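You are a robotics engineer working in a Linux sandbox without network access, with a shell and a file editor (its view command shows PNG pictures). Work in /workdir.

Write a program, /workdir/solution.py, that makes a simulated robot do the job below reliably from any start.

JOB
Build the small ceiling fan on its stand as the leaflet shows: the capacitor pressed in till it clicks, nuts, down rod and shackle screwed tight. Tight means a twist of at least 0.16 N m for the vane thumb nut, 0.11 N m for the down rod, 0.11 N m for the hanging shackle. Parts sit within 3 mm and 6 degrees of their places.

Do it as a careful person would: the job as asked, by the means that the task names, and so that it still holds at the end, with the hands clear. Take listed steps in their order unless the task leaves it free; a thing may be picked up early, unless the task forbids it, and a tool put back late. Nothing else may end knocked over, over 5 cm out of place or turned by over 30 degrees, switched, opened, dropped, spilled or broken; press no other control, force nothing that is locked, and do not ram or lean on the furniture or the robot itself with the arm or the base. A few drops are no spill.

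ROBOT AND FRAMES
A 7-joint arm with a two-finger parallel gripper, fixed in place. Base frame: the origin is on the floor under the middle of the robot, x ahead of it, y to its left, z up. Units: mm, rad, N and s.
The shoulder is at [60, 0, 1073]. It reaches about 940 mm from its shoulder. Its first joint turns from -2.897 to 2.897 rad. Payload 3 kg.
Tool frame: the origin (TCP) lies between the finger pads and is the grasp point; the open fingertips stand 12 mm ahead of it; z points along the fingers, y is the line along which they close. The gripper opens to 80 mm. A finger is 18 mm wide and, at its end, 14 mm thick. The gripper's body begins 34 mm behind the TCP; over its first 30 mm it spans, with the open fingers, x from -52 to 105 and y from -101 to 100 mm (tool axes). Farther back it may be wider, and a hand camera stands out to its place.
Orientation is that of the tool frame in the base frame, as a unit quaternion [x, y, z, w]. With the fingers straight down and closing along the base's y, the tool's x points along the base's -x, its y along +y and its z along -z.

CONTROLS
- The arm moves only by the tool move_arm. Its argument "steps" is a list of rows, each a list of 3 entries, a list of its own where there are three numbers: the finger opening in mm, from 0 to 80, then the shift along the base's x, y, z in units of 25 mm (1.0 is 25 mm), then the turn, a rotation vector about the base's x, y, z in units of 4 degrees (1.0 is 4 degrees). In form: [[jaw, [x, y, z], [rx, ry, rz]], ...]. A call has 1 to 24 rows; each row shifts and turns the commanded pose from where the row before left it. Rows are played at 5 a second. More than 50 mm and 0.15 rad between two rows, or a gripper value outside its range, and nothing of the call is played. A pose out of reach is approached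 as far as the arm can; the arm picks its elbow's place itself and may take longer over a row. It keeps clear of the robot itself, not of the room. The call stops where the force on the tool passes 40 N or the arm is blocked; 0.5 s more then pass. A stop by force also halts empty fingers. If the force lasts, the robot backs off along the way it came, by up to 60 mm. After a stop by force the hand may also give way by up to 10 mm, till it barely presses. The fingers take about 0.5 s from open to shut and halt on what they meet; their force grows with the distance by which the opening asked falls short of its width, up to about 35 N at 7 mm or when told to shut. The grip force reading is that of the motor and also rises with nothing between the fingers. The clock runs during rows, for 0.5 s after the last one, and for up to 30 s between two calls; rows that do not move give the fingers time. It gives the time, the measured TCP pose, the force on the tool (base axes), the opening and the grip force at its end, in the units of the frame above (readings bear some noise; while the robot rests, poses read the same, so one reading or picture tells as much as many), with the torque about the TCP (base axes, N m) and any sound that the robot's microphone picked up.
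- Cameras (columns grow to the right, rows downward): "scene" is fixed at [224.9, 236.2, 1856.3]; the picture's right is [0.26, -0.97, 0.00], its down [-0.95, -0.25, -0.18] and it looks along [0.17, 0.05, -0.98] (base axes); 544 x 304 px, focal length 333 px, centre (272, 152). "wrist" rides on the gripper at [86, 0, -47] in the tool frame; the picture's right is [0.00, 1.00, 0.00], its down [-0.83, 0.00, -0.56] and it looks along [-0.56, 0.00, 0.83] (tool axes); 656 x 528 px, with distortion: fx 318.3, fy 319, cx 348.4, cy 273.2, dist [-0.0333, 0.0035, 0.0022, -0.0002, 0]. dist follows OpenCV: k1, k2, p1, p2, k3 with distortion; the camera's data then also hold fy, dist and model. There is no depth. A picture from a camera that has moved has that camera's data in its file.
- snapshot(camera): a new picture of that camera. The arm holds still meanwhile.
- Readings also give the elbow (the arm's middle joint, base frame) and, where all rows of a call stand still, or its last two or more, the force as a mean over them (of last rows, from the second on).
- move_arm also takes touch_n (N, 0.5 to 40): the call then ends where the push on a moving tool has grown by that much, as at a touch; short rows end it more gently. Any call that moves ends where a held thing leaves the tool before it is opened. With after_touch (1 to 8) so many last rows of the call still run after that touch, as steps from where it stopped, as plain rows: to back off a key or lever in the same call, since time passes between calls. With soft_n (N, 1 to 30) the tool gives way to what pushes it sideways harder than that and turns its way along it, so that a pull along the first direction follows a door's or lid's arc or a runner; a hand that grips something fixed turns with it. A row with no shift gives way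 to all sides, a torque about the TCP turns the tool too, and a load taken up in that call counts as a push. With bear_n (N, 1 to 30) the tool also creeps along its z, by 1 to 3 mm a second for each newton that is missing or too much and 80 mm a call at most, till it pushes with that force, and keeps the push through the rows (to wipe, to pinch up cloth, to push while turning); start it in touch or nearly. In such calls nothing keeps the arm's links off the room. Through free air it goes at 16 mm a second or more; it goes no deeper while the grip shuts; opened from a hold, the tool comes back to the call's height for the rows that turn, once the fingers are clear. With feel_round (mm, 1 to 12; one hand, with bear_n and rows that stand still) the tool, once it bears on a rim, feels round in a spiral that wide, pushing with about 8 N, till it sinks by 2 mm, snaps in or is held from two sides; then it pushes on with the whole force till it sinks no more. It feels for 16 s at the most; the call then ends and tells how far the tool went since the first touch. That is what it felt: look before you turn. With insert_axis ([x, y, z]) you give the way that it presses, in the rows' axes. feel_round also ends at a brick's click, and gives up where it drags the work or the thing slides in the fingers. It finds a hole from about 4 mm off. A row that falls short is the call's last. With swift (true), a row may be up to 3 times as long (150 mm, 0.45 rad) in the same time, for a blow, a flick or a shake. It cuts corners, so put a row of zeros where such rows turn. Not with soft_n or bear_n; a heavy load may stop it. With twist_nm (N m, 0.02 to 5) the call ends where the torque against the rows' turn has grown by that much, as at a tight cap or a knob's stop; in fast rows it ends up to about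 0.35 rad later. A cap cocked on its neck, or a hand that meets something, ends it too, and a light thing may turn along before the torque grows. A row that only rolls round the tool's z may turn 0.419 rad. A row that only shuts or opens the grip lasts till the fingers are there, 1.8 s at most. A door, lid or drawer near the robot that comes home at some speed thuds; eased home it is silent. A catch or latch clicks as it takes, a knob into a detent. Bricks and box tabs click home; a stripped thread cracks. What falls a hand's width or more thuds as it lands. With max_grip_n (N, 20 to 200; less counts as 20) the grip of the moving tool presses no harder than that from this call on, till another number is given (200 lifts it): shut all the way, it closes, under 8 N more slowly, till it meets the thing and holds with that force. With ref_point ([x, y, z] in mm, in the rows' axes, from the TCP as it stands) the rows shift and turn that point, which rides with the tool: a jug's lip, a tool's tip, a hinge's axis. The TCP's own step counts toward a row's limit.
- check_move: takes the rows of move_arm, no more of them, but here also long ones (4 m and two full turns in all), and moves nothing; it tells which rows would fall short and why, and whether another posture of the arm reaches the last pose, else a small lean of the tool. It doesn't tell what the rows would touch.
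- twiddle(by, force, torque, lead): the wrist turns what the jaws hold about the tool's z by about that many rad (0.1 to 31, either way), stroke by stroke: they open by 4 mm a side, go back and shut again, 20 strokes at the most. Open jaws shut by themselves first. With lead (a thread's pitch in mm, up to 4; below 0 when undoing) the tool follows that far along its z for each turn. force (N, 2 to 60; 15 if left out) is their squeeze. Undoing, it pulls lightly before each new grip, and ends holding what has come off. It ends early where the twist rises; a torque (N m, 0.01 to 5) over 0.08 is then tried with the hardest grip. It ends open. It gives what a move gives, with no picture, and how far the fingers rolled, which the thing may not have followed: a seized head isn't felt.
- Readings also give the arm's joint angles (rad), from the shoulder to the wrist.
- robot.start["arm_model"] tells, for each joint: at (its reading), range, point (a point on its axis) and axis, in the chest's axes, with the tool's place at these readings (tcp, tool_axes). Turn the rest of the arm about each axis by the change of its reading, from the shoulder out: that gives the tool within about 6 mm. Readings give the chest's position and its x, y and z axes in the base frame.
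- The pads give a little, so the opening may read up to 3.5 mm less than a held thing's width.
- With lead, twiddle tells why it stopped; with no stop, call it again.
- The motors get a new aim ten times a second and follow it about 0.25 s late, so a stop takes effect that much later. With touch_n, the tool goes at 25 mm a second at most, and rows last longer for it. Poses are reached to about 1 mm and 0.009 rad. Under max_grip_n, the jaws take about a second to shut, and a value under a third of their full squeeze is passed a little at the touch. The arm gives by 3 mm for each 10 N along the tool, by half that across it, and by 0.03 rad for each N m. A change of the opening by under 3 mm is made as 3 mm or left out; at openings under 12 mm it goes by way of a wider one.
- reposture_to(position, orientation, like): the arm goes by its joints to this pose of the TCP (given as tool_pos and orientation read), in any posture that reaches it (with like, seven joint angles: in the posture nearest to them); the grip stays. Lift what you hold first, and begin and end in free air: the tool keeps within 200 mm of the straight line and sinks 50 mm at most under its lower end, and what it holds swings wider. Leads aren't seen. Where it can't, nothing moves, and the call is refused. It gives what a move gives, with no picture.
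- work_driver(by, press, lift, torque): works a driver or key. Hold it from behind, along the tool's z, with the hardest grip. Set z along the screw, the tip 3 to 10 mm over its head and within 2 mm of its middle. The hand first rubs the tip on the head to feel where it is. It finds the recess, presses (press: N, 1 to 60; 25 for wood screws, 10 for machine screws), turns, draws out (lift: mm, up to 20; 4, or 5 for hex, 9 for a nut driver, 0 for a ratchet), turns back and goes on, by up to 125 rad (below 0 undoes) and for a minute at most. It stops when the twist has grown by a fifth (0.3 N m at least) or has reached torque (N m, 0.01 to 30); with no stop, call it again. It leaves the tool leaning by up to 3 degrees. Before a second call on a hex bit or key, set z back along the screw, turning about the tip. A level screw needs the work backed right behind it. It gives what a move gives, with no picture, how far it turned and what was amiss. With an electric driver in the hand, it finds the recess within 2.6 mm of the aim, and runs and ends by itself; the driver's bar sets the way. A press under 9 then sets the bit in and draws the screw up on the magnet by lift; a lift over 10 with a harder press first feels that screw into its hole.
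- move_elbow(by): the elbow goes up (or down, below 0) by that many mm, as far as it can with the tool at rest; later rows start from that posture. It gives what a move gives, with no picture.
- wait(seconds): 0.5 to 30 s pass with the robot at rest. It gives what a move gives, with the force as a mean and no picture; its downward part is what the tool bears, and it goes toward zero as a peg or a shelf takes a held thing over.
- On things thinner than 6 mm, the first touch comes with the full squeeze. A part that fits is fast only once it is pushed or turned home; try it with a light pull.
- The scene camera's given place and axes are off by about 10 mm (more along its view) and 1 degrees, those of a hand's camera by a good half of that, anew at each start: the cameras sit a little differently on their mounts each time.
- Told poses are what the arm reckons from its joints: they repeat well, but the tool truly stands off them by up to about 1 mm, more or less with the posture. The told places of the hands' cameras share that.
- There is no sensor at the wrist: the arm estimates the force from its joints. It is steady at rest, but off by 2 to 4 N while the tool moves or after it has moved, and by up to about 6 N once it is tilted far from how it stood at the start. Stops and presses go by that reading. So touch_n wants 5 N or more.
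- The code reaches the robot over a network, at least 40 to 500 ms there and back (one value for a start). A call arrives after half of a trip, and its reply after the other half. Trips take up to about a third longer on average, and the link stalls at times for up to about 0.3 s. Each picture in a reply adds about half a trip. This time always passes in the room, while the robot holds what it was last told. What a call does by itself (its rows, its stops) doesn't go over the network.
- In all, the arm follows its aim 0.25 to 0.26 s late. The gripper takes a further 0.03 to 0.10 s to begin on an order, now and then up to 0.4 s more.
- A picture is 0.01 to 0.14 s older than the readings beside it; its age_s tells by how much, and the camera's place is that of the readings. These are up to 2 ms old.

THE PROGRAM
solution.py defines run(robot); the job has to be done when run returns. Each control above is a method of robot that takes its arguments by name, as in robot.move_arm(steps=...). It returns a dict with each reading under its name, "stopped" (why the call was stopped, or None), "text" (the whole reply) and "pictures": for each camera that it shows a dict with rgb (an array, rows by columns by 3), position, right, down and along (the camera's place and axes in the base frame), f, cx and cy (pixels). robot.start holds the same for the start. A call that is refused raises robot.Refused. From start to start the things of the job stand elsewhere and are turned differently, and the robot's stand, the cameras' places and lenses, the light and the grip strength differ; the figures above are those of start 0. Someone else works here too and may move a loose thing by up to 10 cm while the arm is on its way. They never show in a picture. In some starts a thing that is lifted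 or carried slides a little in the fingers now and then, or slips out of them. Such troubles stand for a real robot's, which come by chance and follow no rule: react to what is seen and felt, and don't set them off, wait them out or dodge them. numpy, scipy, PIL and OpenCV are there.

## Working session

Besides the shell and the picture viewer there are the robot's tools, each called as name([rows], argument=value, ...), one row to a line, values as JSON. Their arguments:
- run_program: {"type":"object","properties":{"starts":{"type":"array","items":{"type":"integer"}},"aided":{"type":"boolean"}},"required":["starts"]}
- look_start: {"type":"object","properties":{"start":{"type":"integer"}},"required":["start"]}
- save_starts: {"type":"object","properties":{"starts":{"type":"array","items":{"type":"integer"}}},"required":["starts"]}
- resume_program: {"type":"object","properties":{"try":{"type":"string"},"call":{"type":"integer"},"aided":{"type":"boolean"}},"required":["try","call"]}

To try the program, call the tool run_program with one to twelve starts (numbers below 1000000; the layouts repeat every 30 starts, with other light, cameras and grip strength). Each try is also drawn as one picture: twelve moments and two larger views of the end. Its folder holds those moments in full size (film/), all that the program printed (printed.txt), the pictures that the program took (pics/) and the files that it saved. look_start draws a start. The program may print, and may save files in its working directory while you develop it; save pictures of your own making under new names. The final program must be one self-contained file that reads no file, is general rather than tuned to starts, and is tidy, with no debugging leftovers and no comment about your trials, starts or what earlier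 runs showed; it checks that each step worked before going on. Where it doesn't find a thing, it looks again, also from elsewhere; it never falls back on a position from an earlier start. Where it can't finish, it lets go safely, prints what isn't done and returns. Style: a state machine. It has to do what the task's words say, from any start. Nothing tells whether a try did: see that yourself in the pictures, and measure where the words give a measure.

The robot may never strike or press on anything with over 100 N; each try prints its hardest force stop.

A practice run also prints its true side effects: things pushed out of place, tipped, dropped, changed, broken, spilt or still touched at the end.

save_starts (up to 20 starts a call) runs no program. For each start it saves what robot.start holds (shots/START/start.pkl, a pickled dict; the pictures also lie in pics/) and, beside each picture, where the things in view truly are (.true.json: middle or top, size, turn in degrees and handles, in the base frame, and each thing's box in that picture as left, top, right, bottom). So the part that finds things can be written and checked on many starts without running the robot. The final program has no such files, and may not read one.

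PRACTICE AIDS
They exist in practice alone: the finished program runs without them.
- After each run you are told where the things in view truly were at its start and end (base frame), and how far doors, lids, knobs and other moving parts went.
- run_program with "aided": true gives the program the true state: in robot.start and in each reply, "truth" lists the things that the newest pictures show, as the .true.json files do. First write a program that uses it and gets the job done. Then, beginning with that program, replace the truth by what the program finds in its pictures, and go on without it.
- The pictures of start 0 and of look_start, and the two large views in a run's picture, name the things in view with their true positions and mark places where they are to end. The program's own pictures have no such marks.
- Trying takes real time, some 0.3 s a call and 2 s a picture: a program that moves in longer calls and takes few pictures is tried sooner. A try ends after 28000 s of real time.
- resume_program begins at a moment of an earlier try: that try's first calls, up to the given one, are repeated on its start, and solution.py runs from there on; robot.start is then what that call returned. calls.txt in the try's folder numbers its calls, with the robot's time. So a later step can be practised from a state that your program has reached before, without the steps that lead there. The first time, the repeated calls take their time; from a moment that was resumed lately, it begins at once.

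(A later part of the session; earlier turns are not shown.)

```bash
cd /workdir; cat src/60_world.py src/70_scene.py
```

```text
# --------------------------------------------------------------- free space and routes

class HeightMap:
    """The height of the highest thing over each spot of the table."""

    CELL, CORNER, SIZE = 2.0, np.array([-500.0, -1100.0]), (850, 1100)
    LINK_RADIUS = 62.0

    def __init__(self, clouds, lowest=TABLE):
        self.tops = np.full(self.SIZE, lowest, np.float32)
        for points in clouds:
            np.maximum.at(self.tops, self.cells(points), points[:, 2])
        self.widened = {}

    def cells(self, points):
        return tuple(((points[..., k] - self.CORNER[k]) / self.CELL + 0.5).astype(int).clip(0, self.SIZE[k] - 1)
                     for k in (0, 1))

    def under(self, points):
        return self.tops[self.cells(points)]

    def spread(self, margin):
        if margin not in self.widened:
            cells = round(margin / self.CELL)
            square = cv2.dilate(self.tops, None, iterations=round(0.42 * cells))
            self.widened[margin] = cv2.dilate(square, cv2.getStructuringElement(cv2.MORPH_CROSS, (3, 3)),
                                              iterations=cells - round(0.42 * cells))
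        return self.widened[margin]

    def gap(self, points, margin):
        """How far the lowest of the points stands over all that is within `margin` of it sideways."""
        return (points[..., 2] - self.spread(margin)[self.cells(points)]).min(-1)

    def gap_of(self, frames, points, margin):
        """The same for the points of a body in each of many poses."""
        to_cells = np.diag([1 / self.CELL, 1 / self.CELL, 1, 1]) @ pose((*(self.CELL / 2 - self.CORNER), 0))
        points = np.c_[points, np.ones(len(points))].T.astype(np.float32)
        x, y, z = ((to_cells @ frames)[:, k].astype(np.float32) @ points for k in range(3))
        return (z - self.spread(margin).take(x.astype(np.int32) * self.SIZE[1] + y.astype(np.int32), mode="clip")).min(1)

    def link_gap(self, links):
        return np.minimum(self.gap(links, 36) - self.LINK_RADIUS, self.gap(links, 60) - 0.6 * self.LINK_RADIUS)


def route(arm, goal, heights, clearance=18.0):
    """Poses that lead straight up, across as low as is safe, and straight down to the goal.

    On the way across, the joints turn evenly, so that none of them meets its stop. What would be
    out of reach high up is drawn in.
    """
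    kinematics, ends = arm.kinematics, np.array([arm.tool, goal])
    last = kinematics.postures(goal[None])[0][0]
    count = int(max(length((goal - arm.tool)[:2, 3]) / 10, np.abs(last - arm.joints).max() / 0.05, 1)) + 2
    shares = np.linspace(0, 1, count)[:, None]
    joints = arm.joints + shares * (last - arm.joints)
    poses = kinematics.forward(joints)[2]
    misses = (ends - poses[[0, -1]])[:, :3, 3]
    poses[:, :3, 3] += misses[0] + shares * (misses[1] - misses[0])
    poses[[0, -1]] = ends
    body = [HAND.surface(14.0), fingers(round(max(arm.width, arm.opening))).surface(8.0)]
    body = np.vstack(body if arm.load is None else body + [arm.load])
    levels = np.linspace(*ends[:, 2, 3], count)
    for _ in range(2):
        gap = np.minimum(heights.gap_of(poses, body, 16), heights.link_gap(kinematics.links(joints)[0]))
        levels = np.maximum(poses[:, 2, 3] + clearance - gap, levels)
        for a, b in itertools.combinations(range(count), 2):
            levels[a:b + 1] = np.maximum(levels[a:b + 1], np.linspace(levels[a], levels[b], b - a + 1))
        poses[:, 2, 3] = levels
        poses = kinematics.drawn_in(poses)
        joints = kinematics.postures(poses)[0]
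    up, down = (kinematics.drawn_in(raised(end, np.arange(0, level - end[2, 3], 42.0)))[1:]
                for end, level in zip(ends, levels[[0, -1]]))
    return [*up, *poses[sorted({*range(0, count, 2), count - 1})], *down[::-1], goal]


def viewpoint(arm, heights, target, distance, azimuth, slant):
    """A free tool pose that shows the target from about that side, or None."""
    tries = grid(np.arange(0, 200, 20), np.array([1, 0.6, 0.2, -0.5]), circle(24))
    further, share, roll = tries.T
    toward = -(heading(azimuth) * np.sin(slant * share)[:, None] + np.outer(np.cos(slant * share), Z))
    axes = turn(swing(Z, toward)) @ about(Z, roll) @ about(X, -7 * DEG)
    tools = pose(target - toward * (distance + further)[:, None], axes) @ inverse(CAMERA_MOUNT)
    joints, reached = arm.kinematics.postures(tools)
    links, wrist = arm.kinematics.links(joints)
    body = np.vstack([HAND.surface(14.0), fingers(round(arm.opening)).surface(8.0)])
    free = np.minimum(heights.gap_of(tools, body, 16), heights.link_gap(links)) > 15
    free &= reached & arm.kinematics.at_ease(joints, wrist, 0.25, 20)
    lean = length(yaw_and_lean(tools)[1])
    cost = further / 60 + 2 * (1 - share) + 2 * lean ** 2 + 0.1 * np.abs(joints[:, 6] - arm.joints[6])
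    return tools[np.where(free, cost, np.inf).argmin()] if free.any() else None


# --------------------------------------------------------------- what is known of the table

@dataclasses.dataclass(eq=False)
class Part:
    """A part and its pose. `seat` is the number of the seat that it has been put on.

    It is `fast` once it has clicked or come tight there, and `done` once it has been seen in place.
    It is `inspected` once it has been measured from close by where it now lies. `lettering` sums
    the signs that a capacitor's z points to its top.
    """

    kind: Kind
    frame: np.ndarray
    seat: int = None
    fast: bool = False
    done: bool = False
    inspected: bool = False
    lettering: float = 0.0
    tightenings: int = 0

    @property
    def middle(self):
        return place(self.frame, self.kind.shape.middle)


def cloud(bodies):
    return [place(frame, shape.surface(1.4)) for shape, frame in bodies]


def spun(shape, frame, axis, angle):
    """The pose turned about one of its own axes, through the shape's middle."""
    return frame @ pose(shape.middle, about(axis, angle)) @ pose(-shape.middle)


def lettering(frame, picture):
    """How much more of the capacitor's print shows just over its middle than just under it."""
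    angles, levels = circle(96), np.arange(4, 32.1, 0.5)
    points = place(frame, 9.85 * heading(angles)[:, None] + np.outer(levels, Z))
    brightness = np.log(picture.sample(picture.rgb, picture.pixels(points))[..., :2].sum(2) + 8)
    facing = np.sum(heading(angles) @ frame[:3, :3].T * unit(picture.eye - points[:, 28]), 1) > 0.3
    ink = np.clip(np.median(brightness, 1, keepdims=True) - brightness - 0.12, 0, 0.5)[facing].sum(0)
    return ink[np.abs(levels - 22.25) < 3.75].sum() - ink[np.abs(levels - 13.75) < 3.75].sum()


class Scene:
    """The motor, the boards, the leaflet and the parts, as last seen.

    `mirages` looked like parts from afar but not from close by. `failed` are grips that did not work.
    """

    def __init__(self):
        self.motor, self.white = None, np.zeros(3)
        self.boards, self.pegs, self.leaflets, self.parts = [], [], [], []
        self.lost_at, self.mirages, self.failed = [], [], []
        self.table, self.clutter = np.zeros((0, 3)), np.zeros((0, 3))

    def of_kind(self, kind):
        return [part for part in self.parts if part.kind is kind]

    def bodies(self, *but):
        """The motor and the parts: all that can hide a part."""
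        return [(MOTOR, self.motor)] + [(part.kind.shape, part.frame) for part in self.parts if part not in but]

    def missing(self):
        return [kind for kind in EASIEST_SEEN_FIRST if len(self.of_kind(kind)) < len(kind.seats)]

    def loose(self):
        return [part for part in self.parts if part.seat is None]

    def free_seats(self, kind):
        return sorted(set(range(len(kind.seats))) - {part.seat for part in self.of_kind(kind)})

    def heights(self, *but, wary=False, vanes=False, motor=True):
        """The height map. A wary one reckons with each missing part standing anywhere.

        With `vanes`, it is as it will be when all the vanes are on.
        """
        fixtures = [(shape, frame) for shape, frames in
                    ((BOARD, self.boards), (BOARD_RESTS, self.boards[:1]), (BOARD_PEG, self.pegs),
                     (LEAFLET, self.leaflets), (VANE, self.motor @ ARMS if vanes else ())) for frame in frames]
        heights = HeightMap([self.clutter, *cloud(fixtures + self.bodies(*but)[0 if motor else 1:])])
        for kind in self.missing() if wary else ():
            heights.tops = np.maximum(heights.tops, np.float32(VANE_RESTS + 2 * kind.shape.middle[2]))
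        return heights

    def seat(self, kind, number):
        return self.motor @ kind.seats[number]

    def move_motor(self, frame):
        for part in self.parts:
            if part.seat is not None:
                part.frame = frame @ inverse(self.motor) @ part.frame
        self.motor = frame

    def floor(self, kind=None, upper=False):
        """The heights at which a part of that kind lies: table, boards, stand and motor; if `upper`, also the vanes."""
        boards = [(BOARD, raised(board, (kind is VANES) * (VANE_RESTS - BOARD_TOP))) for board in self.boards]
        vanes = [(VANE, part.frame) for part in self.of_kind(VANES) if upper and part.seat is not None]
        return HeightMap(cloud(boards + vanes + [(MOTOR_AND_FEET, self.motor)]))

    def mark_pegs(self):
        """The vanes lie along their board's x. The other board has a peg under the rod and one at the next corner."""
        along = sum((vane.frame[:3, 0] for vane in self.of_kind(VANES)), np.zeros(3))
        self.boards[0] = max(self.boards[0] @ turns(4), key=lambda board: board[:3, 0] @ along)
        corners = self.boards[1] @ turns(4) @ pose((85, 85, 0))
        under_rod = [k for k in range(4) for rod in self.of_kind(RODS) if length((corners[k] - rod.frame)[:3, 3]) < 10]
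        self.pegs = list(corners[[under_rod[0], under_rod[0] - 1]] if under_rod else corners)

    def coloured(self, limits, tints):
        tints = tints - self.white
        return ((tints > limits[0]) & (tints < limits[1])).all(-1)

    def looks_like(self, kind, frame, pictures):
        """Whether the kind's colour shows there. A standing rod mirrors the table, whatever its colour."""
        core = place(frame, kind.core)
        return (kind is RODS and frame[2, 2] > 0.9) or any(
            np.mean(self.coloured(kind.tints, picture.tints(core)) & picture.shows(core)) > 0.3 for picture in pictures)

    def taken(self, kind, frame, *but):
        """Whether a known part or a mirage already fills that place."""
        own = place(frame, kind.shape.surface(4.0))[::3]
        for part in self.parts + [mirage for mirage in self.mirages if mirage.kind is kind and not but]:
            if part not in but and length(part.middle - place(frame, kind.shape.middle)) < 150:
                close = length(own[:, None] - place(part.frame, part.kind.shape.surface(4.0))[::3]) < 4
                if max(close.any(0).mean(), close.any(1).mean()) > 0.3:
                    return True
        return False

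    def likely_spots(self, kind, spots, pictures):
        """The spots on the floors that are free of loose parts and near something of the kind's colour."""
        known, found = HeightMap(cloud((part.kind.shape, part.frame) for part in self.loose())), []
        for lowest, floor in ((0, self.floor(kind)), (MOTOR_TOP + 1, self.floor(upper=True))):
            level = spots + np.outer(floor.under(spots) - spots[:, 2], Z)
            probes = level + min(kind.shape.middle[2], 25 if kind.shape.radius > 40 else 12) * Z
            likely = np.zeros(floor.SIZE, np.uint8)
            for picture in pictures:
                coloured = self.coloured(kind.tints, picture.tints(probes)) | (kind is RODS)
                likely[floor.cells(probes[coloured & picture.shows(probes)])] = 1
            likely = cv2.dilate(likely, None, iterations=6)[floor.cells(spots)] > 0
            found.append(level[likely & (level[:, 2] > lowest) & (known.gap(level[:, None], 6) >= 0)])
        return np.vstack(found)

    def find(self, kind, spots, pictures):
        """Add the parts of a kind that are not yet known and show plainly over the spots.

        Gives those that need a closer look, the likeliest first: faint ones, and all once a part has been lost.
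        """
        shape, faint = kind.shape, []
        for rough in search(shape, kind.attitudes, self.likely_spots(kind, spots, pictures), pictures, 3,
                            20 if kind is NUTS else 8, apart=min(shape.radius, 35), screens=self.bodies()):
            if kind in self.missing() and not self.taken(kind, rough):
                frame, score = self.fit_near(kind, place(rough, shape.middle), 6, pictures)
                if not self.lost_at and self.believable(kind, frame, score - 0.1, pictures):
                    self.parts.append(Part(kind, frame))
                elif self.believable(kind, frame, score + 0.1, pictures):
                    faint.append((frame, score))
        return [Part(kind, frame) for frame, _ in sorted(faint, key=lambda fit: -fit[1])]

    def measure(self, part, pictures):
        """The part's pose near the known one, and its score."""
        kind, screens = part.kind, self.bodies(part)
        fits = [refine(kind.shape, part.frame, pictures, screens=screens, reaches=reaches)
                for reaches in ((3, 2), (8, 5, 3, 2))]
        floor = self.floor(kind, part.middle[2] > MOTOR_TOP)
        return self.settled(kind, *max(fits, key=lambda fit: fit[1]), pictures, screens, floor)

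    def confirm(self, part, pictures):
        """Measure a part again. Tells whether it still shows about where it was."""
        frame, score = self.measure(part, pictures)
        found = self.believable(part.kind, frame, score, pictures, part)
        part.frame = frame if found else part.frame
        return found

    @staticmethod
    def outline(part, eye):
        return place(part.frame, part.kind.shape.edges(place(inverse(part.frame), eye))[0][::3])

    def in_view(self, part, pictures, *but, share=0.7):
        """The pictures that can show that share of the part's outline."""
        return [picture for picture in pictures
                if picture.shows(self.outline(part, picture.eye), self.bodies(part, *but)).mean() > share]

    def glimpse(self, part, picture):
        """The part's pose and score by one picture, taking its height and tilt as known."""
        return refine(part.kind.shape, part.frame, [picture], ABOUT_THERE, self.bodies(part))

    def forget(self, part):
        self.parts.remove(part)
        self.lost_at.append(part.middle)

    def review(self, pictures, centre, radius):
        """Measure the loose parts near a point again; forget those that the pictures should show and do not."""
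        for part in self.loose():
            showing = self.in_view(part, pictures) if length((part.middle - centre)[:2]) < radius else []
            if len(showing) == 1 and self.glimpse(part, showing[0])[1] < 0.7 * part.kind.least_score:
                self.forget(part)
            elif len(showing) > 1 and not part.inspected and not self.confirm(part, showing):
                self.forget(part)

    def supported(self, kind, frame, *but):
        """Whether a part in that pose lies on something, and not in it."""
        points = place(frame, kind.shape.surface(4.0))
        floor = self.floor(upper=points[:, 2].mean() > MOTOR_TOP)
        floor.tops = cv2.erode(floor.tops, None, iterations=2)
        return floor.gap(points, 0) > -4.5 and (kind is VANES or self.heights(*but).gap(points, 4) < 4.5)

    def believable(self, kind, frame, score, pictures, *but):
        if score < kind.least_score or self.taken(kind, frame, *but):
            return False
        showing = self.in_view(Part(kind, frame), pictures, *but, share=0.35)
        return (len(showing) >= min(len(pictures), 2) and self.looks_like(kind, frame, showing)
                and self.supported(kind, frame, *but))

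    def fit_near(self, kind, middle, half, pictures, *but):
        """The best pose of a part of that kind, lying in any way, with its middle about there."""
        shape, screens, floor = kind.shape, self.bodies(*but), self.floor(kind, middle[2] > MOTOR_TOP)
        levels = np.unique(floor.under(patch(middle, 12, 12, [0])).round())
        frames = search(shape, kind.attitudes, patch(middle, half, 2, levels), pictures, 1.5, 3)
        frame, score = best_fit(shape, frames, pictures, screens=screens, reaches=(4, 3, 2))
        if score < 0.8 * kind.least_score:
            return frame, score
        rival = spun(shape, frame, X, np.pi) if kind.round else spun(shape, frame, Z, np.pi / 2)
        frame, score = best_fit(shape, [frame, rival], pictures, screens=screens, reaches=(4, 3, 2))
        return self.settled(kind, frame, score, pictures, screens, floor)

    @staticmethod
    def settled(kind, frame, score, pictures, screens, floor):
        """The pose squared up and set down on the floor, if that fits the pictures about as well."""
        shape = kind.shape
        quarters = turn(swing(frame[2, :3], np.round(frame[2, :3]))).T if not kind.round else None
        axes = frame[:3, :3] @ quarters if not kind.round else stood(unit(frame[:3, 2] * (
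            (0, 0, 1) if abs(frame[2, 2]) > 0.7 else (1, 1, 0))))
        square = pose(place(frame, shape.middle), axes) @ pose(-shape.middle)
        gap = floor.gap(place(square, shape.surface(4.0)), 0)
        if abs(gap) < 4.5 and length(swing(axes[:, 2], frame[:3, 2])) < 9 * DEG:
            square, square_score = refine(shape, raised(square, -gap), pictures, STANDING, screens)
            if square_score > score - 0.07:
                return square, square_score
        return frame, score
```

```bash
cd /workdir; cat src/80_planner.py
```

```text
# ---------------------------------------------------------------------- choosing the grip

PAD_MIDDLE = 3.0
MOST_LEAN = 58 * DEG
REGRIP_COST = 4.0
NEIGHBOURHOOD = 200.0


@dataclasses.dataclass(eq=False)
class Move:
    """How to take a part and where to put it: on a seat, or aside if `seat` is None.

    `grip` is the tool's pose in the part's frame, `tool` its pose at the taking, and `goal` the
    part's pose when it is let go.
    """

    part: Part
    hold: Hold
    grip: np.ndarray
    tool: np.ndarray
    goal: np.ndarray
    seat: int
    cost: float


@functools.cache
def grips(kind, hold, cramped):
    """The tool's poses in the part's frame for a hold, and their costs. Cramped ones use the pads' ends."""
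    found, costs = [], []
    leans = np.arange(hold.leans[0], hold.leans[1] + 1, 4) * DEG
    offsets = itertools.product((0, 3, 4.5, 6, 8.5), (-5, 0, 5)) if cramped else ((0, 0), (3, 0), (6, 0))
    for spin, lean, (back, side) in itertools.product(hold.spins, leans, offsets):
        axes = about(Z, spin * DEG) @ about(X, hold.endwise * np.pi / 2) @ about(Y, lean) @ pointing_down(0.0)
        grip = pose(hold.centre - axes @ (side, 0, PAD_MIDDLE + back), axes)
        points = place(inverse(grip), kind.shape.surface(3.0))
        behind = points[points[:, 2] < -5] - 4 * Z
        if not (HAND.contains(behind).any() or fingers(round(hold.opening)).contains(points).any()):
            found.append(grip)
            costs.append(0.5 * abs(np.sin(lean / 2)) + 0.03 * (back - 3) ** 2 + 0.2 * abs(side))
    return np.array(found), np.array(costs) + 3 * (hold is not kind.holds[0])


def backed(hold, tools, by):
    """Tool poses drawn back along the way by which the open fingers come onto a part."""
    closing = tools[..., :3, 1]
    return pose(by * (-tools[..., :3, 2] if hold.wall else unit(Z - closing * closing[..., 2:]))) @ tools


def room(tools, opening, heights, spare=0):
    """How far the hand could sink from each pose, keeping its least distance plus `spare` sideways."""
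    gaps = [np.minimum(heights.gap_of(some, fingers(round(opening)).surface(3.5), 2 + spare) - 1.4,
                       heights.gap_of(some, HAND.surface(12.0), 8 + 2 * spare) - 4 - spare)
            for some in np.array_split(tools, len(tools) // 50 + 1)]
    return np.concatenate(gaps)


def ease(kinematics, tools, heights):
    """The cost of the arm's posture at each tool pose; infinite where it will not do."""
    joints, reached = kinematics.postures(tools)
    links, wrist = kinematics.links(joints)
    cost = 2 * length(yaw_and_lean(tools)[1]) ** 2 + 0.1 * (joints[:, 6] - kinematics.range[6].mean()) ** 2
    for angle, distance in ((0.6, 60), (0.4, 35), (0.25, 20)):
        cost += 0.7 * ~kinematics.at_ease(joints, wrist, angle, distance)
    usable = reached & kinematics.at_ease(joints, wrist, 0.15, 8) & (heights.link_gap(links) > 5)
    return np.where(usable, cost, np.inf)


def upright_pose(kinematics, position, heights, opening, yaws=circle(24)):
    """The easiest free tool pose that points straight down at a position, and its cost."""
    tools = pose(position, pointing_down(yaws))
    cost = ease(kinematics, tools, heights) + 10 * np.maximum(-room(tools, opening, heights), 0)
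    return tools[cost.argmin()], cost.min()


class Planner:
    """Finds the cheapest way for one part to a seat: in one grip, or by way of resting places.

    The parts in `gone` are reckoned to be out of the way. The resting places keep clear of the `shunned` part.
    """

    def __init__(self, kinematics, scene, part, seat, gone=(), shunned=None):
        self.kinematics, self.scene, self.part, self.kind, self.seat = kinematics, scene, part, part.kind, seat
        self.shunned, self.now = shunned, scene.heights(part, *gone)
        self.later = self.now if self.kind is VANES else scene.heights(part, *gone, vanes=True)

    def reaching(self, hold, frames, some_grips, heights, may_rise=0.0, most_slope=0.8):
        """For each grip, the least cost over the part's poses, and the tool's pose for that."""
        tools = (frames[None] @ some_grips[:, None]).reshape(-1, 4, 4)
        cost, rise = np.full(len(tools), np.inf), np.zeros(len(tools))
        live = np.flatnonzero((-tools[:, 2, 2] > np.cos(MOST_LEAN)) & (np.abs(tools[:, 2, 1]) < most_slope))
        rise[live] = np.maximum(-room(tools[live], hold.opening, heights), 0)
        live, tools = live[rise[live] <= may_rise], raised(tools, rise)
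        live = live[room(backed(hold, tools[live], 15), hold.opening, heights) >= 0]
        if len(live):
            cost[live] = ease(self.kinematics, tools[live], heights) + rise[live] / 60 + 4 * tools[live, 2, 1] ** 2
            live = live[np.isfinite(cost[live])]
            for spare in (2, 6):
                cost[live] += room(tools[live], hold.opening, heights, spare) < -0.01
        best = np.arange(len(some_grips)) * len(frames) + cost.reshape(len(some_grips), -1).argmin(1)
        return cost[best], tools[best]

    def taking(self, hold, some_grips, heights):
        """The costs and tool poses for taking the part where it lies. A pose that has failed costs more."""
        kind, frame = self.kind, self.part.frame
        frames = (pose(frame[:3, 3], stood(frame[:3, 2])) if kind.round else frame) @ turns(kind.symmetry)
        if kind.reversible:
            frames = np.concatenate([frames, spun(kind.shape, frames, X, np.pi)])
        cost, tools = self.reaching(hold, frames, some_grips, heights)
        for failed in self.scene.failed:
            cost += 4 * (length((tools - failed).reshape(-1, 16) / np.tile((1, 1, 1, 10), 4)) < 0.5)
        return cost, tools

    def seating(self, hold, some_grips):
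        """The costs and tool poses for putting the part on its seat, as far down as it goes in the hand."""
        kind, seat = self.kind, self.scene.seat(self.kind, self.seat)
        if hold.makeshift:
            return np.full(len(some_grips), np.inf), some_grips
        frames = raised(seat, 0.0 if kind.snaps else kind.rest) @ turns(1 if kind is VANES else 24)
        cost, tools = self.reaching(hold, frames, some_grips, self.later, kind.entry - 20 if kind.slides else 1.5)
        camera_outward = np.sum(tools[:, :3, 0] * seat[:3, 0], 1) > 0
        return cost + 3 * (kind is VANES) * camera_outward, tools

    def resting(self, hold, frame, some_grips):
        return self.reaching(hold, frame @ turns(min(self.kind.symmetry, 12)), some_grips, self.later, most_slope=0.25)

    def roomy_spots(self, count=4):
        """The spots of the boards and the table that are clear for the part, and where the hand is freest."""
        scene, heights, radius = self.scene, self.later, min(self.kind.shape.radius, 45)
        spots = np.vstack([scene.table, *(place(board, patch((0, 0), 100, 25, [0])) for board in scene.boards)])
        footprints = spots[:, None] + (0.7 * radius + 6) * heading(circle(12))
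        away = length((spots - scene.motor[:3, 3])[:, :2]) / (150 + 2 * radius)
        if self.shunned is not None:
            away = np.minimum(away, length(spots - self.shunned.middle) / NEIGHBOURHOOD)
        clear = ((heights.gap(spots[:, None], radius + 8) > -0.5) & (away > 0.65)
                 & (np.abs(heights.under(footprints) - spots[:, 2:]).max(1) < 0.5))
        if not clear.any():
            return
        spots, away = spots[clear], np.minimum(away[clear], 1)
        ways = np.concatenate([pointing_down(circle(8), lean * DEG * heading(circle(8) + np.pi / 2))
                               for lean in (-45, 0, 45)])
        tools = pose(spots[:, None] + 18 * Z, ways).reshape(-1, 4, 4)
        cost = np.where(room(tools, 36, heights, 4) >= 0, ease(self.kinematics, tools, heights), np.inf)
        freedom = np.exp(-cost / 3).reshape(len(spots), -1).sum(1) * away ** 6
        for _ in range(count):
            if freedom.max() > 0:
                spot = spots[freedom.argmax()]
                freedom[length(spots - spot) < 120] = 0
                yield spot

    def places(self):
        """Free poses for the part: a vane's on the rests; others' near the motor's rim, and at roomy spots."""
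        shape, scene = self.kind.shape, self.scene
        if self.kind is VANES:
            frames = scene.boards[0] @ pose([(-150, y, VANE_RESTS - BOARD_TOP + 0.3) for y in (-85, 0, 85)])
            return frames[self.later.gap_of(frames, shape.surface(4.0), 8) > -0.5]
        upright = turns(1 if self.kind.round else 4)
        ways = np.vstack([heading(circle(8)), *[-Z] * int(self.part.frame[2, 2] < -0.9)])
        attitudes = np.concatenate([upright, pose(axes=stood(ways)) @ pose(-shape.middle)])
        frames = [pose(spot) @ upright for spot in place(scene.motor, 74 * heading(circle(3)))
                  if shape.radius < 35 and self.shunned is None]
        frames = np.concatenate([attitudes[:0], *frames, *(pose(spot) @ attitudes for spot in self.roomy_spots())])
        frames = raised(frames, 0.3 - scene.floor().gap_of(frames, shape.surface(4.0), 0))
        return frames[self.later.gap_of(frames, shape.surface(4.0), 6) > -0.5]

    def values(self):
        """For each resting place, the cost of getting from there to the seat."""
        options = [(hold, *grips(self.kind, hold, False)) for hold in self.kind.holds]
        final = np.concatenate([self.seating(hold, some)[0] for hold, some, _ in options])
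        there = np.array([np.concatenate([self.resting(hold, frame, some)[0] + cost for hold, some, cost in options])
                          for frame in self.places]).reshape(-1, len(final))
        onward = final
        for _ in range(3):
            values = (there + onward).min(1) + REGRIP_COST
            onward = np.minimum(final, (there + values[:, None]).min(0, initial=np.inf))
        return values

    def setting_aside(self, hold, some_grips):
        """The costs and tool poses for going on by way of a resting place."""
        cost, tools = np.full(len(some_grips), np.inf), some_grips.copy()
        for frame, value in zip(self.places, self.values):
            if np.isfinite(value):
                there, tools_there = self.resting(hold, frame, some_grips)
                there += value + length((frame - self.part.frame)[:3, 3]) / 300
                better = there < cost
                cost[better], tools[better] = there[better], tools_there[better]
        return cost, tools

    def complete(self, hold, some_grips, costs, tools, aside):
        """The best move that begins with one of these grips, or None."""
        onward, ends = (self.setting_aside if aside else self.seating)(hold, some_grips)
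        k = (costs + onward).argmin()
        move = Move(self.part, hold, some_grips[k], tools[k], ends[k] @ inverse(some_grips[k]),
                    None if aside else self.seat, costs[k] + onward[k])
        return move if np.isfinite(move.cost) else None

    def plan(self, cramped, aside):
        moves = []
        for hold in self.kind.holds:
            some, cost = grips(self.kind, hold, cramped)
            first, tools = self.taking(hold, some, self.now)
            live = np.isfinite(first)
            if live.any():
                moves.append(self.complete(hold, some[live], (cost + first)[live], tools[live], aside))
        return min(filter(None, moves), key=lambda move: move.cost, default=None)

    def best(self, asides=(False, True)):
        """The move to make, or None if the part cannot be taken."""
        return next(filter(None, (self.plan(cramped, aside) for cramped in (False, True) for aside in asides)), None)

    def in_the_open(self, heights):
        """Whether the part can be taken without leaning the hand far."""
        options = (self.taking(hold, grips(self.kind, hold, False)[0], heights) for hold in self.kind.holds)
        return any((np.isfinite(cost) & (tilt(tools) > 150 * DEG)).any() for cost, tools in options)


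def clearing(kinematics, scene, part, shunned=None):
    """The move that gets a part out of the way, or None."""
    return Planner(kinematics, scene, part, scene.free_seats(part.kind)[0], shunned=shunned).best(asides=(True,))


def before_vanes(kinematics, scene):
    """The move that saves a part from being shut in under a vane, or None."""
    vanes = np.vstack([place(scene.seat(VANES, seat), VANE.surface(12.0)) for seat in scene.free_seats(VANES)])
    for part in scene.loose():
        if part.kind is not VANES and length((vanes - part.middle)[:, :2]).min() < 70 + part.kind.shape.radius:
            planner = Planner(kinematics, scene, part, 0, gone=scene.loose())
            shut_in = planner.in_the_open(planner.now) and not planner.in_the_open(planner.later)
            if shut_in and (move := clearing(kinematics, scene, part)):
                return move
    return None


def unblocking(kinematics, scene, part, seat):
    """The move that takes away a neighbour of a part or of its seat which keeps the hand from them, or None."""
    ends = np.array([part.middle, scene.motor[:3, 3]])
    distances = {other: length((ends - other.middle)[:, :2]).min() for other in scene.loose() if other is not part}
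    near = sorted((other for other in distances if distances[other] < NEIGHBOURHOOD),
                  key=lambda other: distances[other] + 100 * (other.kind is RODS))
    for gone in [[other] for other in near] + [near]:
        if Planner(kinematics, scene, part, seat, gone).best():
            if move := next(filter(None, (clearing(kinematics, scene, other, part) for other in gone)), None):
                return move
    return None


def next_move(kinematics, scene, kind):
    """The move that brings a part of this kind nearer to its seat, or None.

    Vanes are taken from the motor's side of their board, and the seat over that board is filled last.
    """
    parts = sorted((part for part in scene.loose() if part.kind is kind),
                   key=lambda part: length(part.middle - scene.motor[:3, 3]))
    seat = max(scene.free_seats(kind), key=lambda seat: length(scene.seat(kind, seat)[:3] @ (100, 0, 0, 1)
                                                               - scene.boards[0][:3, 3]))
    moves = itertools.chain([before_vanes(kinematics, scene)] if kind is VANES else [],
                            (Planner(kinematics, scene, part, seat).best() for part in parts),
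                            (unblocking(kinematics, scene, part, seat) for part in parts))
    return next(filter(None, moves), None)


def nearer_place(kinematics, scene, most=44.0):
    """The shift of the stand, toward the arm and as short as will do, that brings all its threads in reach."""
    heights, around = HeightMap([]), scene.heights(motor=False)
    threads = np.vstack([(scene.motor @ kind.seats)[:, :3, 3] + kind.thread.height * Z
                         for kind in LEAFLET_ORDER if kind.thread])
    inward, shifts = bearing(kinematics.shoulder - scene.motor[:3, 3]), [np.zeros(3)]
    for way in heading(inward + np.arange(-40, 41, 20) * DEG):
        along = np.outer(np.linspace(0, most, 5)[1:], way)
        clear = around.gap_of(pose(along) @ scene.motor, MOTOR.surface(4.0), 4) > -0.5
        shifts.extend(along[np.cumprod(clear).astype(bool)])
    costs = [sum(min(upright_pose(kinematics, thread + shift, heights, 0)[1] ** 2, 50) for thread in threads)
             + (4 + length(shift) / 20) * shift.any() for shift in shifts]
    return shifts[np.argmin(costs)]
```

```bash
cd /workdir; cat src/85_eyes.py
```

```text
# -------------------------------------------------------------------------- looking about

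class Lookout:
    """Takes the wrist camera round the table and keeps the scene up to date."""

    ALL_ROUND = ((180, 25), (90, 25), (0, 12), (-90, 25))
    MOTOR_VIEWS = ((180, 0, 230), (90, 35, 190), (0, 25, 190), (-90, 35, 190), (180, 55, 190), (180, 30, 160))
    CLOSE_SIDES = ((120, 32), (-120, 32), (180, 45), (60, 30), (-60, 30), (0, 25), (180, 0), (90, 50), (-90, 50))
    TALLEST = TABLE + 270

    def __init__(self, arm, scene):
        self.arm, self.scene, self.overviews = arm, scene, []
        self.shoulder = arm.kinematics.shoulder

    def look(self, target, distance, sides, heights):
        """Pictures of a point from sides given as (degrees round from the far side, degrees of slant)."""
        pictures = []
        for azimuth, slant in sides:
            tool = viewpoint(self.arm, heights, target, distance,
                             bearing(target - self.shoulder) + azimuth * DEG, slant * DEG)
            if tool is not None:
                self.arm.travel(tool, heights)
                pictures.append(self.arm.picture())
        return pictures

    def within_reach(self, spots):
        distance = length((spots - self.shoulder)[:, :2])
        return spots[(distance > 280) & (distance < 1000)]

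    def guess_motor(self):
        """Where the fixed camera seems to show the motor, and the score."""
        data = self.arm.robot.snapshot(camera="scene")["pictures"]["scene"]
        picture = Picture(data, told_camera(data))
        spots = self.within_reach(patch(self.shoulder, 1000, 8, [TABLE]))
        frames = search(MOTOR, about(Z, circle(20) / 3), spots[picture.shows(spots)], [picture], 5, 8, apart=60)
        return best_fit(MOTOR, frames, [picture], STANDING, reaches=(3, 2))

    def find_motor(self):
        """Find the motor and the leaflet roughly, from high up. The arm steps aside if it is in the way."""
        heights = HeightMap([], self.TALLEST)
        facing = bearing(self.arm.position - self.shoulder)
        for aside in (0.8, -0.8, 1.5, -1.5, 0):
            guess, score = self.guess_motor()
            if score > 0.6:
                self.overviews = self.look(guess[:3, 3] - 72 * Z, 520, [(180, 15)], heights)
                frames = search(MOTOR, about(Z, circle(30) / 3), patch(guess[:3, 3], 72, 4, [TABLE]), self.overviews, 4, 3)
                motor, score = best_fit(MOTOR, frames, self.overviews, spring((10, 10, 10), (0.01, 0.01, 0.3)))
                if score > 0.5:
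                    break
            turned = np.clip(facing + aside, -2.2, 2.2)
            self.arm.travel(pose(self.shoulder + 450 * heading(turned) + 60 * Z, pointing_down(turned)), heights)
        else:
            raise Trouble("the motor does not show")
        self.scene.motor = raised(levelled(motor), MOTOR_TOP - motor[2, 3])
        for side in (0.6, -0.6):
            beside = self.shoulder + about(Z, side) @ (guess[:3, 3] - self.shoulder) * 0.96
            self.overviews += self.look(np.r_[beside[:2], TABLE], 520, [(180, 15)], heights)
        self.find_leaflet(spare=30)

    def find_leaflet(self, spare=0.0):
        """Enter the leaflet, `spare` nearer than it shows. Unseen, it is reckoned with all along the back."""
        motor = self.scene.motor[:3, 3] - 72 * Z
        outward = bearing(motor - self.shoulder)
        spots = patch(motor + 250 * heading(outward), 240, 6, [TABLE])
        frames = search(LEAFLET, about(Z, outward + np.arange(-50, 51, 2) * DEG), spots, self.overviews, 5, 6)
        frame, score = best_fit(LEAFLET, frames, self.overviews, STANDING, self.scene.bodies(), reaches=(8, 5, 3, 2))
        assumed = pose(motor, about(Z, outward)) @ pose([(150, -200, 0), (150, 200, 0)])
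        self.scene.leaflets = [frame @ pose(-spare * X)] if score > 0.55 else list(assumed)

    def measure_motor(self):
        """Measure the motor closely, and with it the camera's place on the hand and the colour of white."""
        scene, pictures = self.scene, []
        heights = scene.heights()
        heights.tops = np.maximum(heights.tops, np.float32(TABLE + 180) * (
            length(grid(*map(np.arange, heights.SIZE)) - np.array(heights.cells(scene.motor[:3, 3])))
            .reshape(heights.SIZE) > 190 / heights.CELL))
        for azimuth, slant, distance in self.MOTOR_VIEWS:
            pictures += self.look(scene.motor[:3, 3], distance, [(azimuth, slant)], heights)
        frame, score = calibrate(MOTOR, scene.motor, pictures)
        if score < 0.55 or len(pictures) < 4:
            raise Trouble("the motor does not show")
        frame = best_fit(MOTOR, frame @ turns(3), pictures, STANDING)[0]
        scene.motor = calibrate(MOTOR, frame, pictures, reaches=(3, 2))[0]
        self.arm.mount = inverse(pictures[0].tool) @ pictures[0].camera
        scene.white = np.median(np.vstack([picture.tints(place(frame, ring(62, 0))) for picture in pictures]), 0)
        for picture in self.overviews:
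            picture.camera = picture.tool @ self.arm.mount
        self.find_leaflet()

    def find_boards(self):
        """Find the two boards, the vanes' first, and the bare table."""
        scene, pictures = self.scene, self.overviews
        spots = self.within_reach(patch(scene.motor[:3, 3], 600, 6, [TABLE]))
        spots = spots[np.abs(length(spots - scene.motor[:3, 3]) - 400) < 190]
        fits = [refine(BOARD, frame, pictures, STANDING)
                for frame in search(BOARD, about(Z, circle(30) / 4), spots, pictures, 5, 5, apart=200)]
        wooden = [(frame, score) for frame, score in fits if score > 0.5 and self.share(frame, WOOD) > 0.5]
        if len(wooden) < 2:
            raise Trouble("the boards do not show")
        boards = [frame for frame, _ in sorted(wooden, key=lambda fit: -fit[1])[:2]]
        scene.boards = sorted(boards, key=lambda board: -self.share(board, RED_BROWN))
        self.map_table(self.within_reach(patch(scene.motor[:3, 3], 700, 5, [TABLE])))

    def share(self, board, tints):
        """The share of a board's top that has such a colour."""
        spots = place(board, patch((0, 0), 110, 5, [0]))
        return np.concatenate([self.scene.coloured(tints, picture.tints(spots)[picture.shows(spots)])
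                               for picture in self.overviews]).mean()

    def map_table(self, spots):
        """Note which spots of a grid are bare table, by its colour round the stand, and well off its edges.

        Whatever lies past the vanes' board is no part of the job, and is kept clear of as clutter.
        """
        scene, motor = self.scene, self.scene.motor[:3, 3]
        sample = place(scene.motor, np.vstack([radius * heading(circle(3)) - 72 * Z for radius in (130, 140)]))
        colour = np.median(self.overviews[0].tints(sample), 0)
        alike = np.any([(np.abs(picture.tints(spots) - colour) < (0.1, 0.16, 1.2)).all(1) & picture.shows(spots)
                        for picture in self.overviews], 0)
        cells = tuple(np.round((spots - spots.min(0))[:, :2] / 5).astype(int).T)
        bare = np.zeros([index.max() + 1 for index in cells], np.uint8)
        bare[cells] = alike | (scene.floor().gap(spots[:, None], 24) < 0)
        inland = cv2.distanceTransform(np.pad(bare, 1), cv2.DIST_L2, 3)[1:-1, 1:-1][cells]
        scene.table = spots[alike & (inland > 13) & (cells[0] % 5 == 0) & (cells[1] % 5 == 0)]
        local = place(inverse(scene.boards[0]), spots)
        past = (np.abs(local[:, :2]).max(1) > 135) & (length(local) < 350) & (
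            length(spots - motor) > length(scene.boards[0][:3, 3] - motor) + 60)
        scene.clutter = spots[past & ~alike] + 22 * Z

    def survey(self, centre, kinds, half=210, sides=ALL_ROUND):
        """Look over the table round a point: correct or forget the loose parts there, and find new ones."""
        scene = self.scene
        pictures = self.look(centre, 330, sides, scene.heights(wary=True))
        scene.review(pictures, centre, half)
        spots = self.within_reach(patch(centre, half, 4, [TABLE]))
        faint = [scene.find(kind, spots, pictures)[:4] for kind in scene.missing() if kind in kinds and pictures]
        for part in itertools.chain(*faint):
            if part.kind in scene.missing() and not scene.taken(part.kind, part.frame):
                scene.parts.append(part)
                if not self.examine(part):
                    scene.mirages.append(scene.parts.pop())

    def survey_boards(self):
        vanes, others = (board[:3, 3] for board in self.scene.boards)
        self.survey(others, EASIEST_SEEN_FIRST[1:])
        self.survey(vanes, [VANES], 150, [(120, 20), (-120, 20)])
        self.scene.mark_pegs()

    def follow_motor(self):
        """Measure the motor again, also if it has been moved."""
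        scene = self.scene
        pictures = self.look(scene.motor[:3, 3], 330, self.ALL_ROUND, HeightMap([], self.TALLEST))
        frame, score = refine(MOTOR, scene.motor, pictures, STANDING, scene.bodies()[1:], reaches=(8, 5, 3, 2))
        if score < 0.55:
            frames = search(MOTOR, about(Z, circle(30) / 3), patch(scene.motor[:3, 3], 140, 4, [TABLE]), pictures, 3, 3)
            frames = [raised(frame, MOTOR_TOP - frame[2, 3]) @ third for frame in frames for third in turns(3)]
            frame, score = best_fit(MOTOR, frames, pictures, STANDING)
        if score < 0.4:
            raise Trouble("the motor does not show")
        scene.move_motor(frame)

    def close_views(self, part):
        """Pictures of a part from close by, each from another side from which it is not hidden."""
        scene, heights, eyes = self.scene, self.scene.heights(wary=True), []
        for least_shown, (azimuth, slant) in itertools.product((0.75, 0.4), self.CLOSE_SIDES):
            tool = viewpoint(self.arm, heights, part.middle, 150 + part.kind.shape.radius,
                             bearing(part.middle - self.shoulder) + azimuth * DEG, slant * DEG)
            if tool is None:
                continue
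            eye = (tool @ self.arm.mount)[:3, 3]
            apart = all(unit(eye - part.middle) @ unit(other - part.middle) < np.cos(28 * DEG) for other in eyes)
            if apart and unhidden(scene.outline(part, eye), eye, scene.bodies(part)).mean() > least_shown:
                eyes.append(eye)
                self.arm.travel(tool, heights)
                yield self.arm.picture()

    def examine(self, part):
        """Measure a loose part from close by. Gives the pictures, or none if they do not bear it out."""
        scene, kind, views = self.scene, part.kind, self.close_views(part)
        pictures = list(itertools.islice(views, 2))
        fits = [scene.measure(part, pictures), scene.fit_near(kind, part.middle, 6, pictures, part)] if pictures else []
        frame, score = max(fits[:1] if kind is CAPACITORS else fits, key=lambda fit: fit[1], default=(None, 0.0))
        if not scene.believable(kind, frame, score, pictures, part):
            return []
        part.frame = frame
        if kind is CAPACITORS:
            part.lettering += sum(lettering(frame, picture) for picture in pictures)
            while abs(part.lettering) < 6 and (picture := next(views, None)):
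                part.lettering += lettering(scene.glimpse(part, picture)[0], picture)
            if part.lettering < 0:
                part.frame, part.lettering = spun(kind.shape, frame, X, np.pi), -part.lettering
        return pictures

    def inspect(self, part):
        """Measure a loose part closely, or forget it. A first look from higher up shows if things were moved."""
        scene, known = self.scene, len(self.scene.parts)
        scene.review(self.look(part.middle, 320, [(180, 15)], scene.heights(wary=True)), part.middle, 220)
        if len(scene.parts) < known:
            return
        if pictures := self.examine(part):
            part.inspected = True
            scene.review(pictures, part.middle, 130)
        else:
            scene.forget(part)

    def on_fan(self, part):
        """Where a part that was put on its seat shows, at any height on the way down, or None."""
        scene, kind = self.scene, part.kind
        part.frame = pose(scene.seat(kind, part.seat)[:3, 3], part.frame[:3, :3])
        pictures = list(itertools.islice(self.close_views(part), 2))
        frame, score = refine(MOTOR, scene.motor, pictures, ABOUT_THERE, scene.bodies()[1:])
        if score > 0.5 and not kind.slides and kind is not SHACKLES:
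            scene.move_motor(frame)
        seat, screens = scene.seat(kind, part.seat), scene.bodies(part)
        spins = turns(36)[:18] if kind is SHACKLES else turns(1)
        for levels in ([0.0], np.arange(2, kind.entry + 3, 2)):
            frames = np.concatenate([raised(seat, level) @ spins for level in levels])
            rough = match(kind.shape, frames[:, :3, :3], place(frames, kind.shape.middle[None]), pictures, 1.5)
            frame, score = best_fit(kind.shape, frames[np.argsort(-rough[:, 0])[:3]], pictures, SEATED, screens)
            if score > kind.least_score and scene.looks_like(kind, frame, pictures):
                return frame
        return None
```

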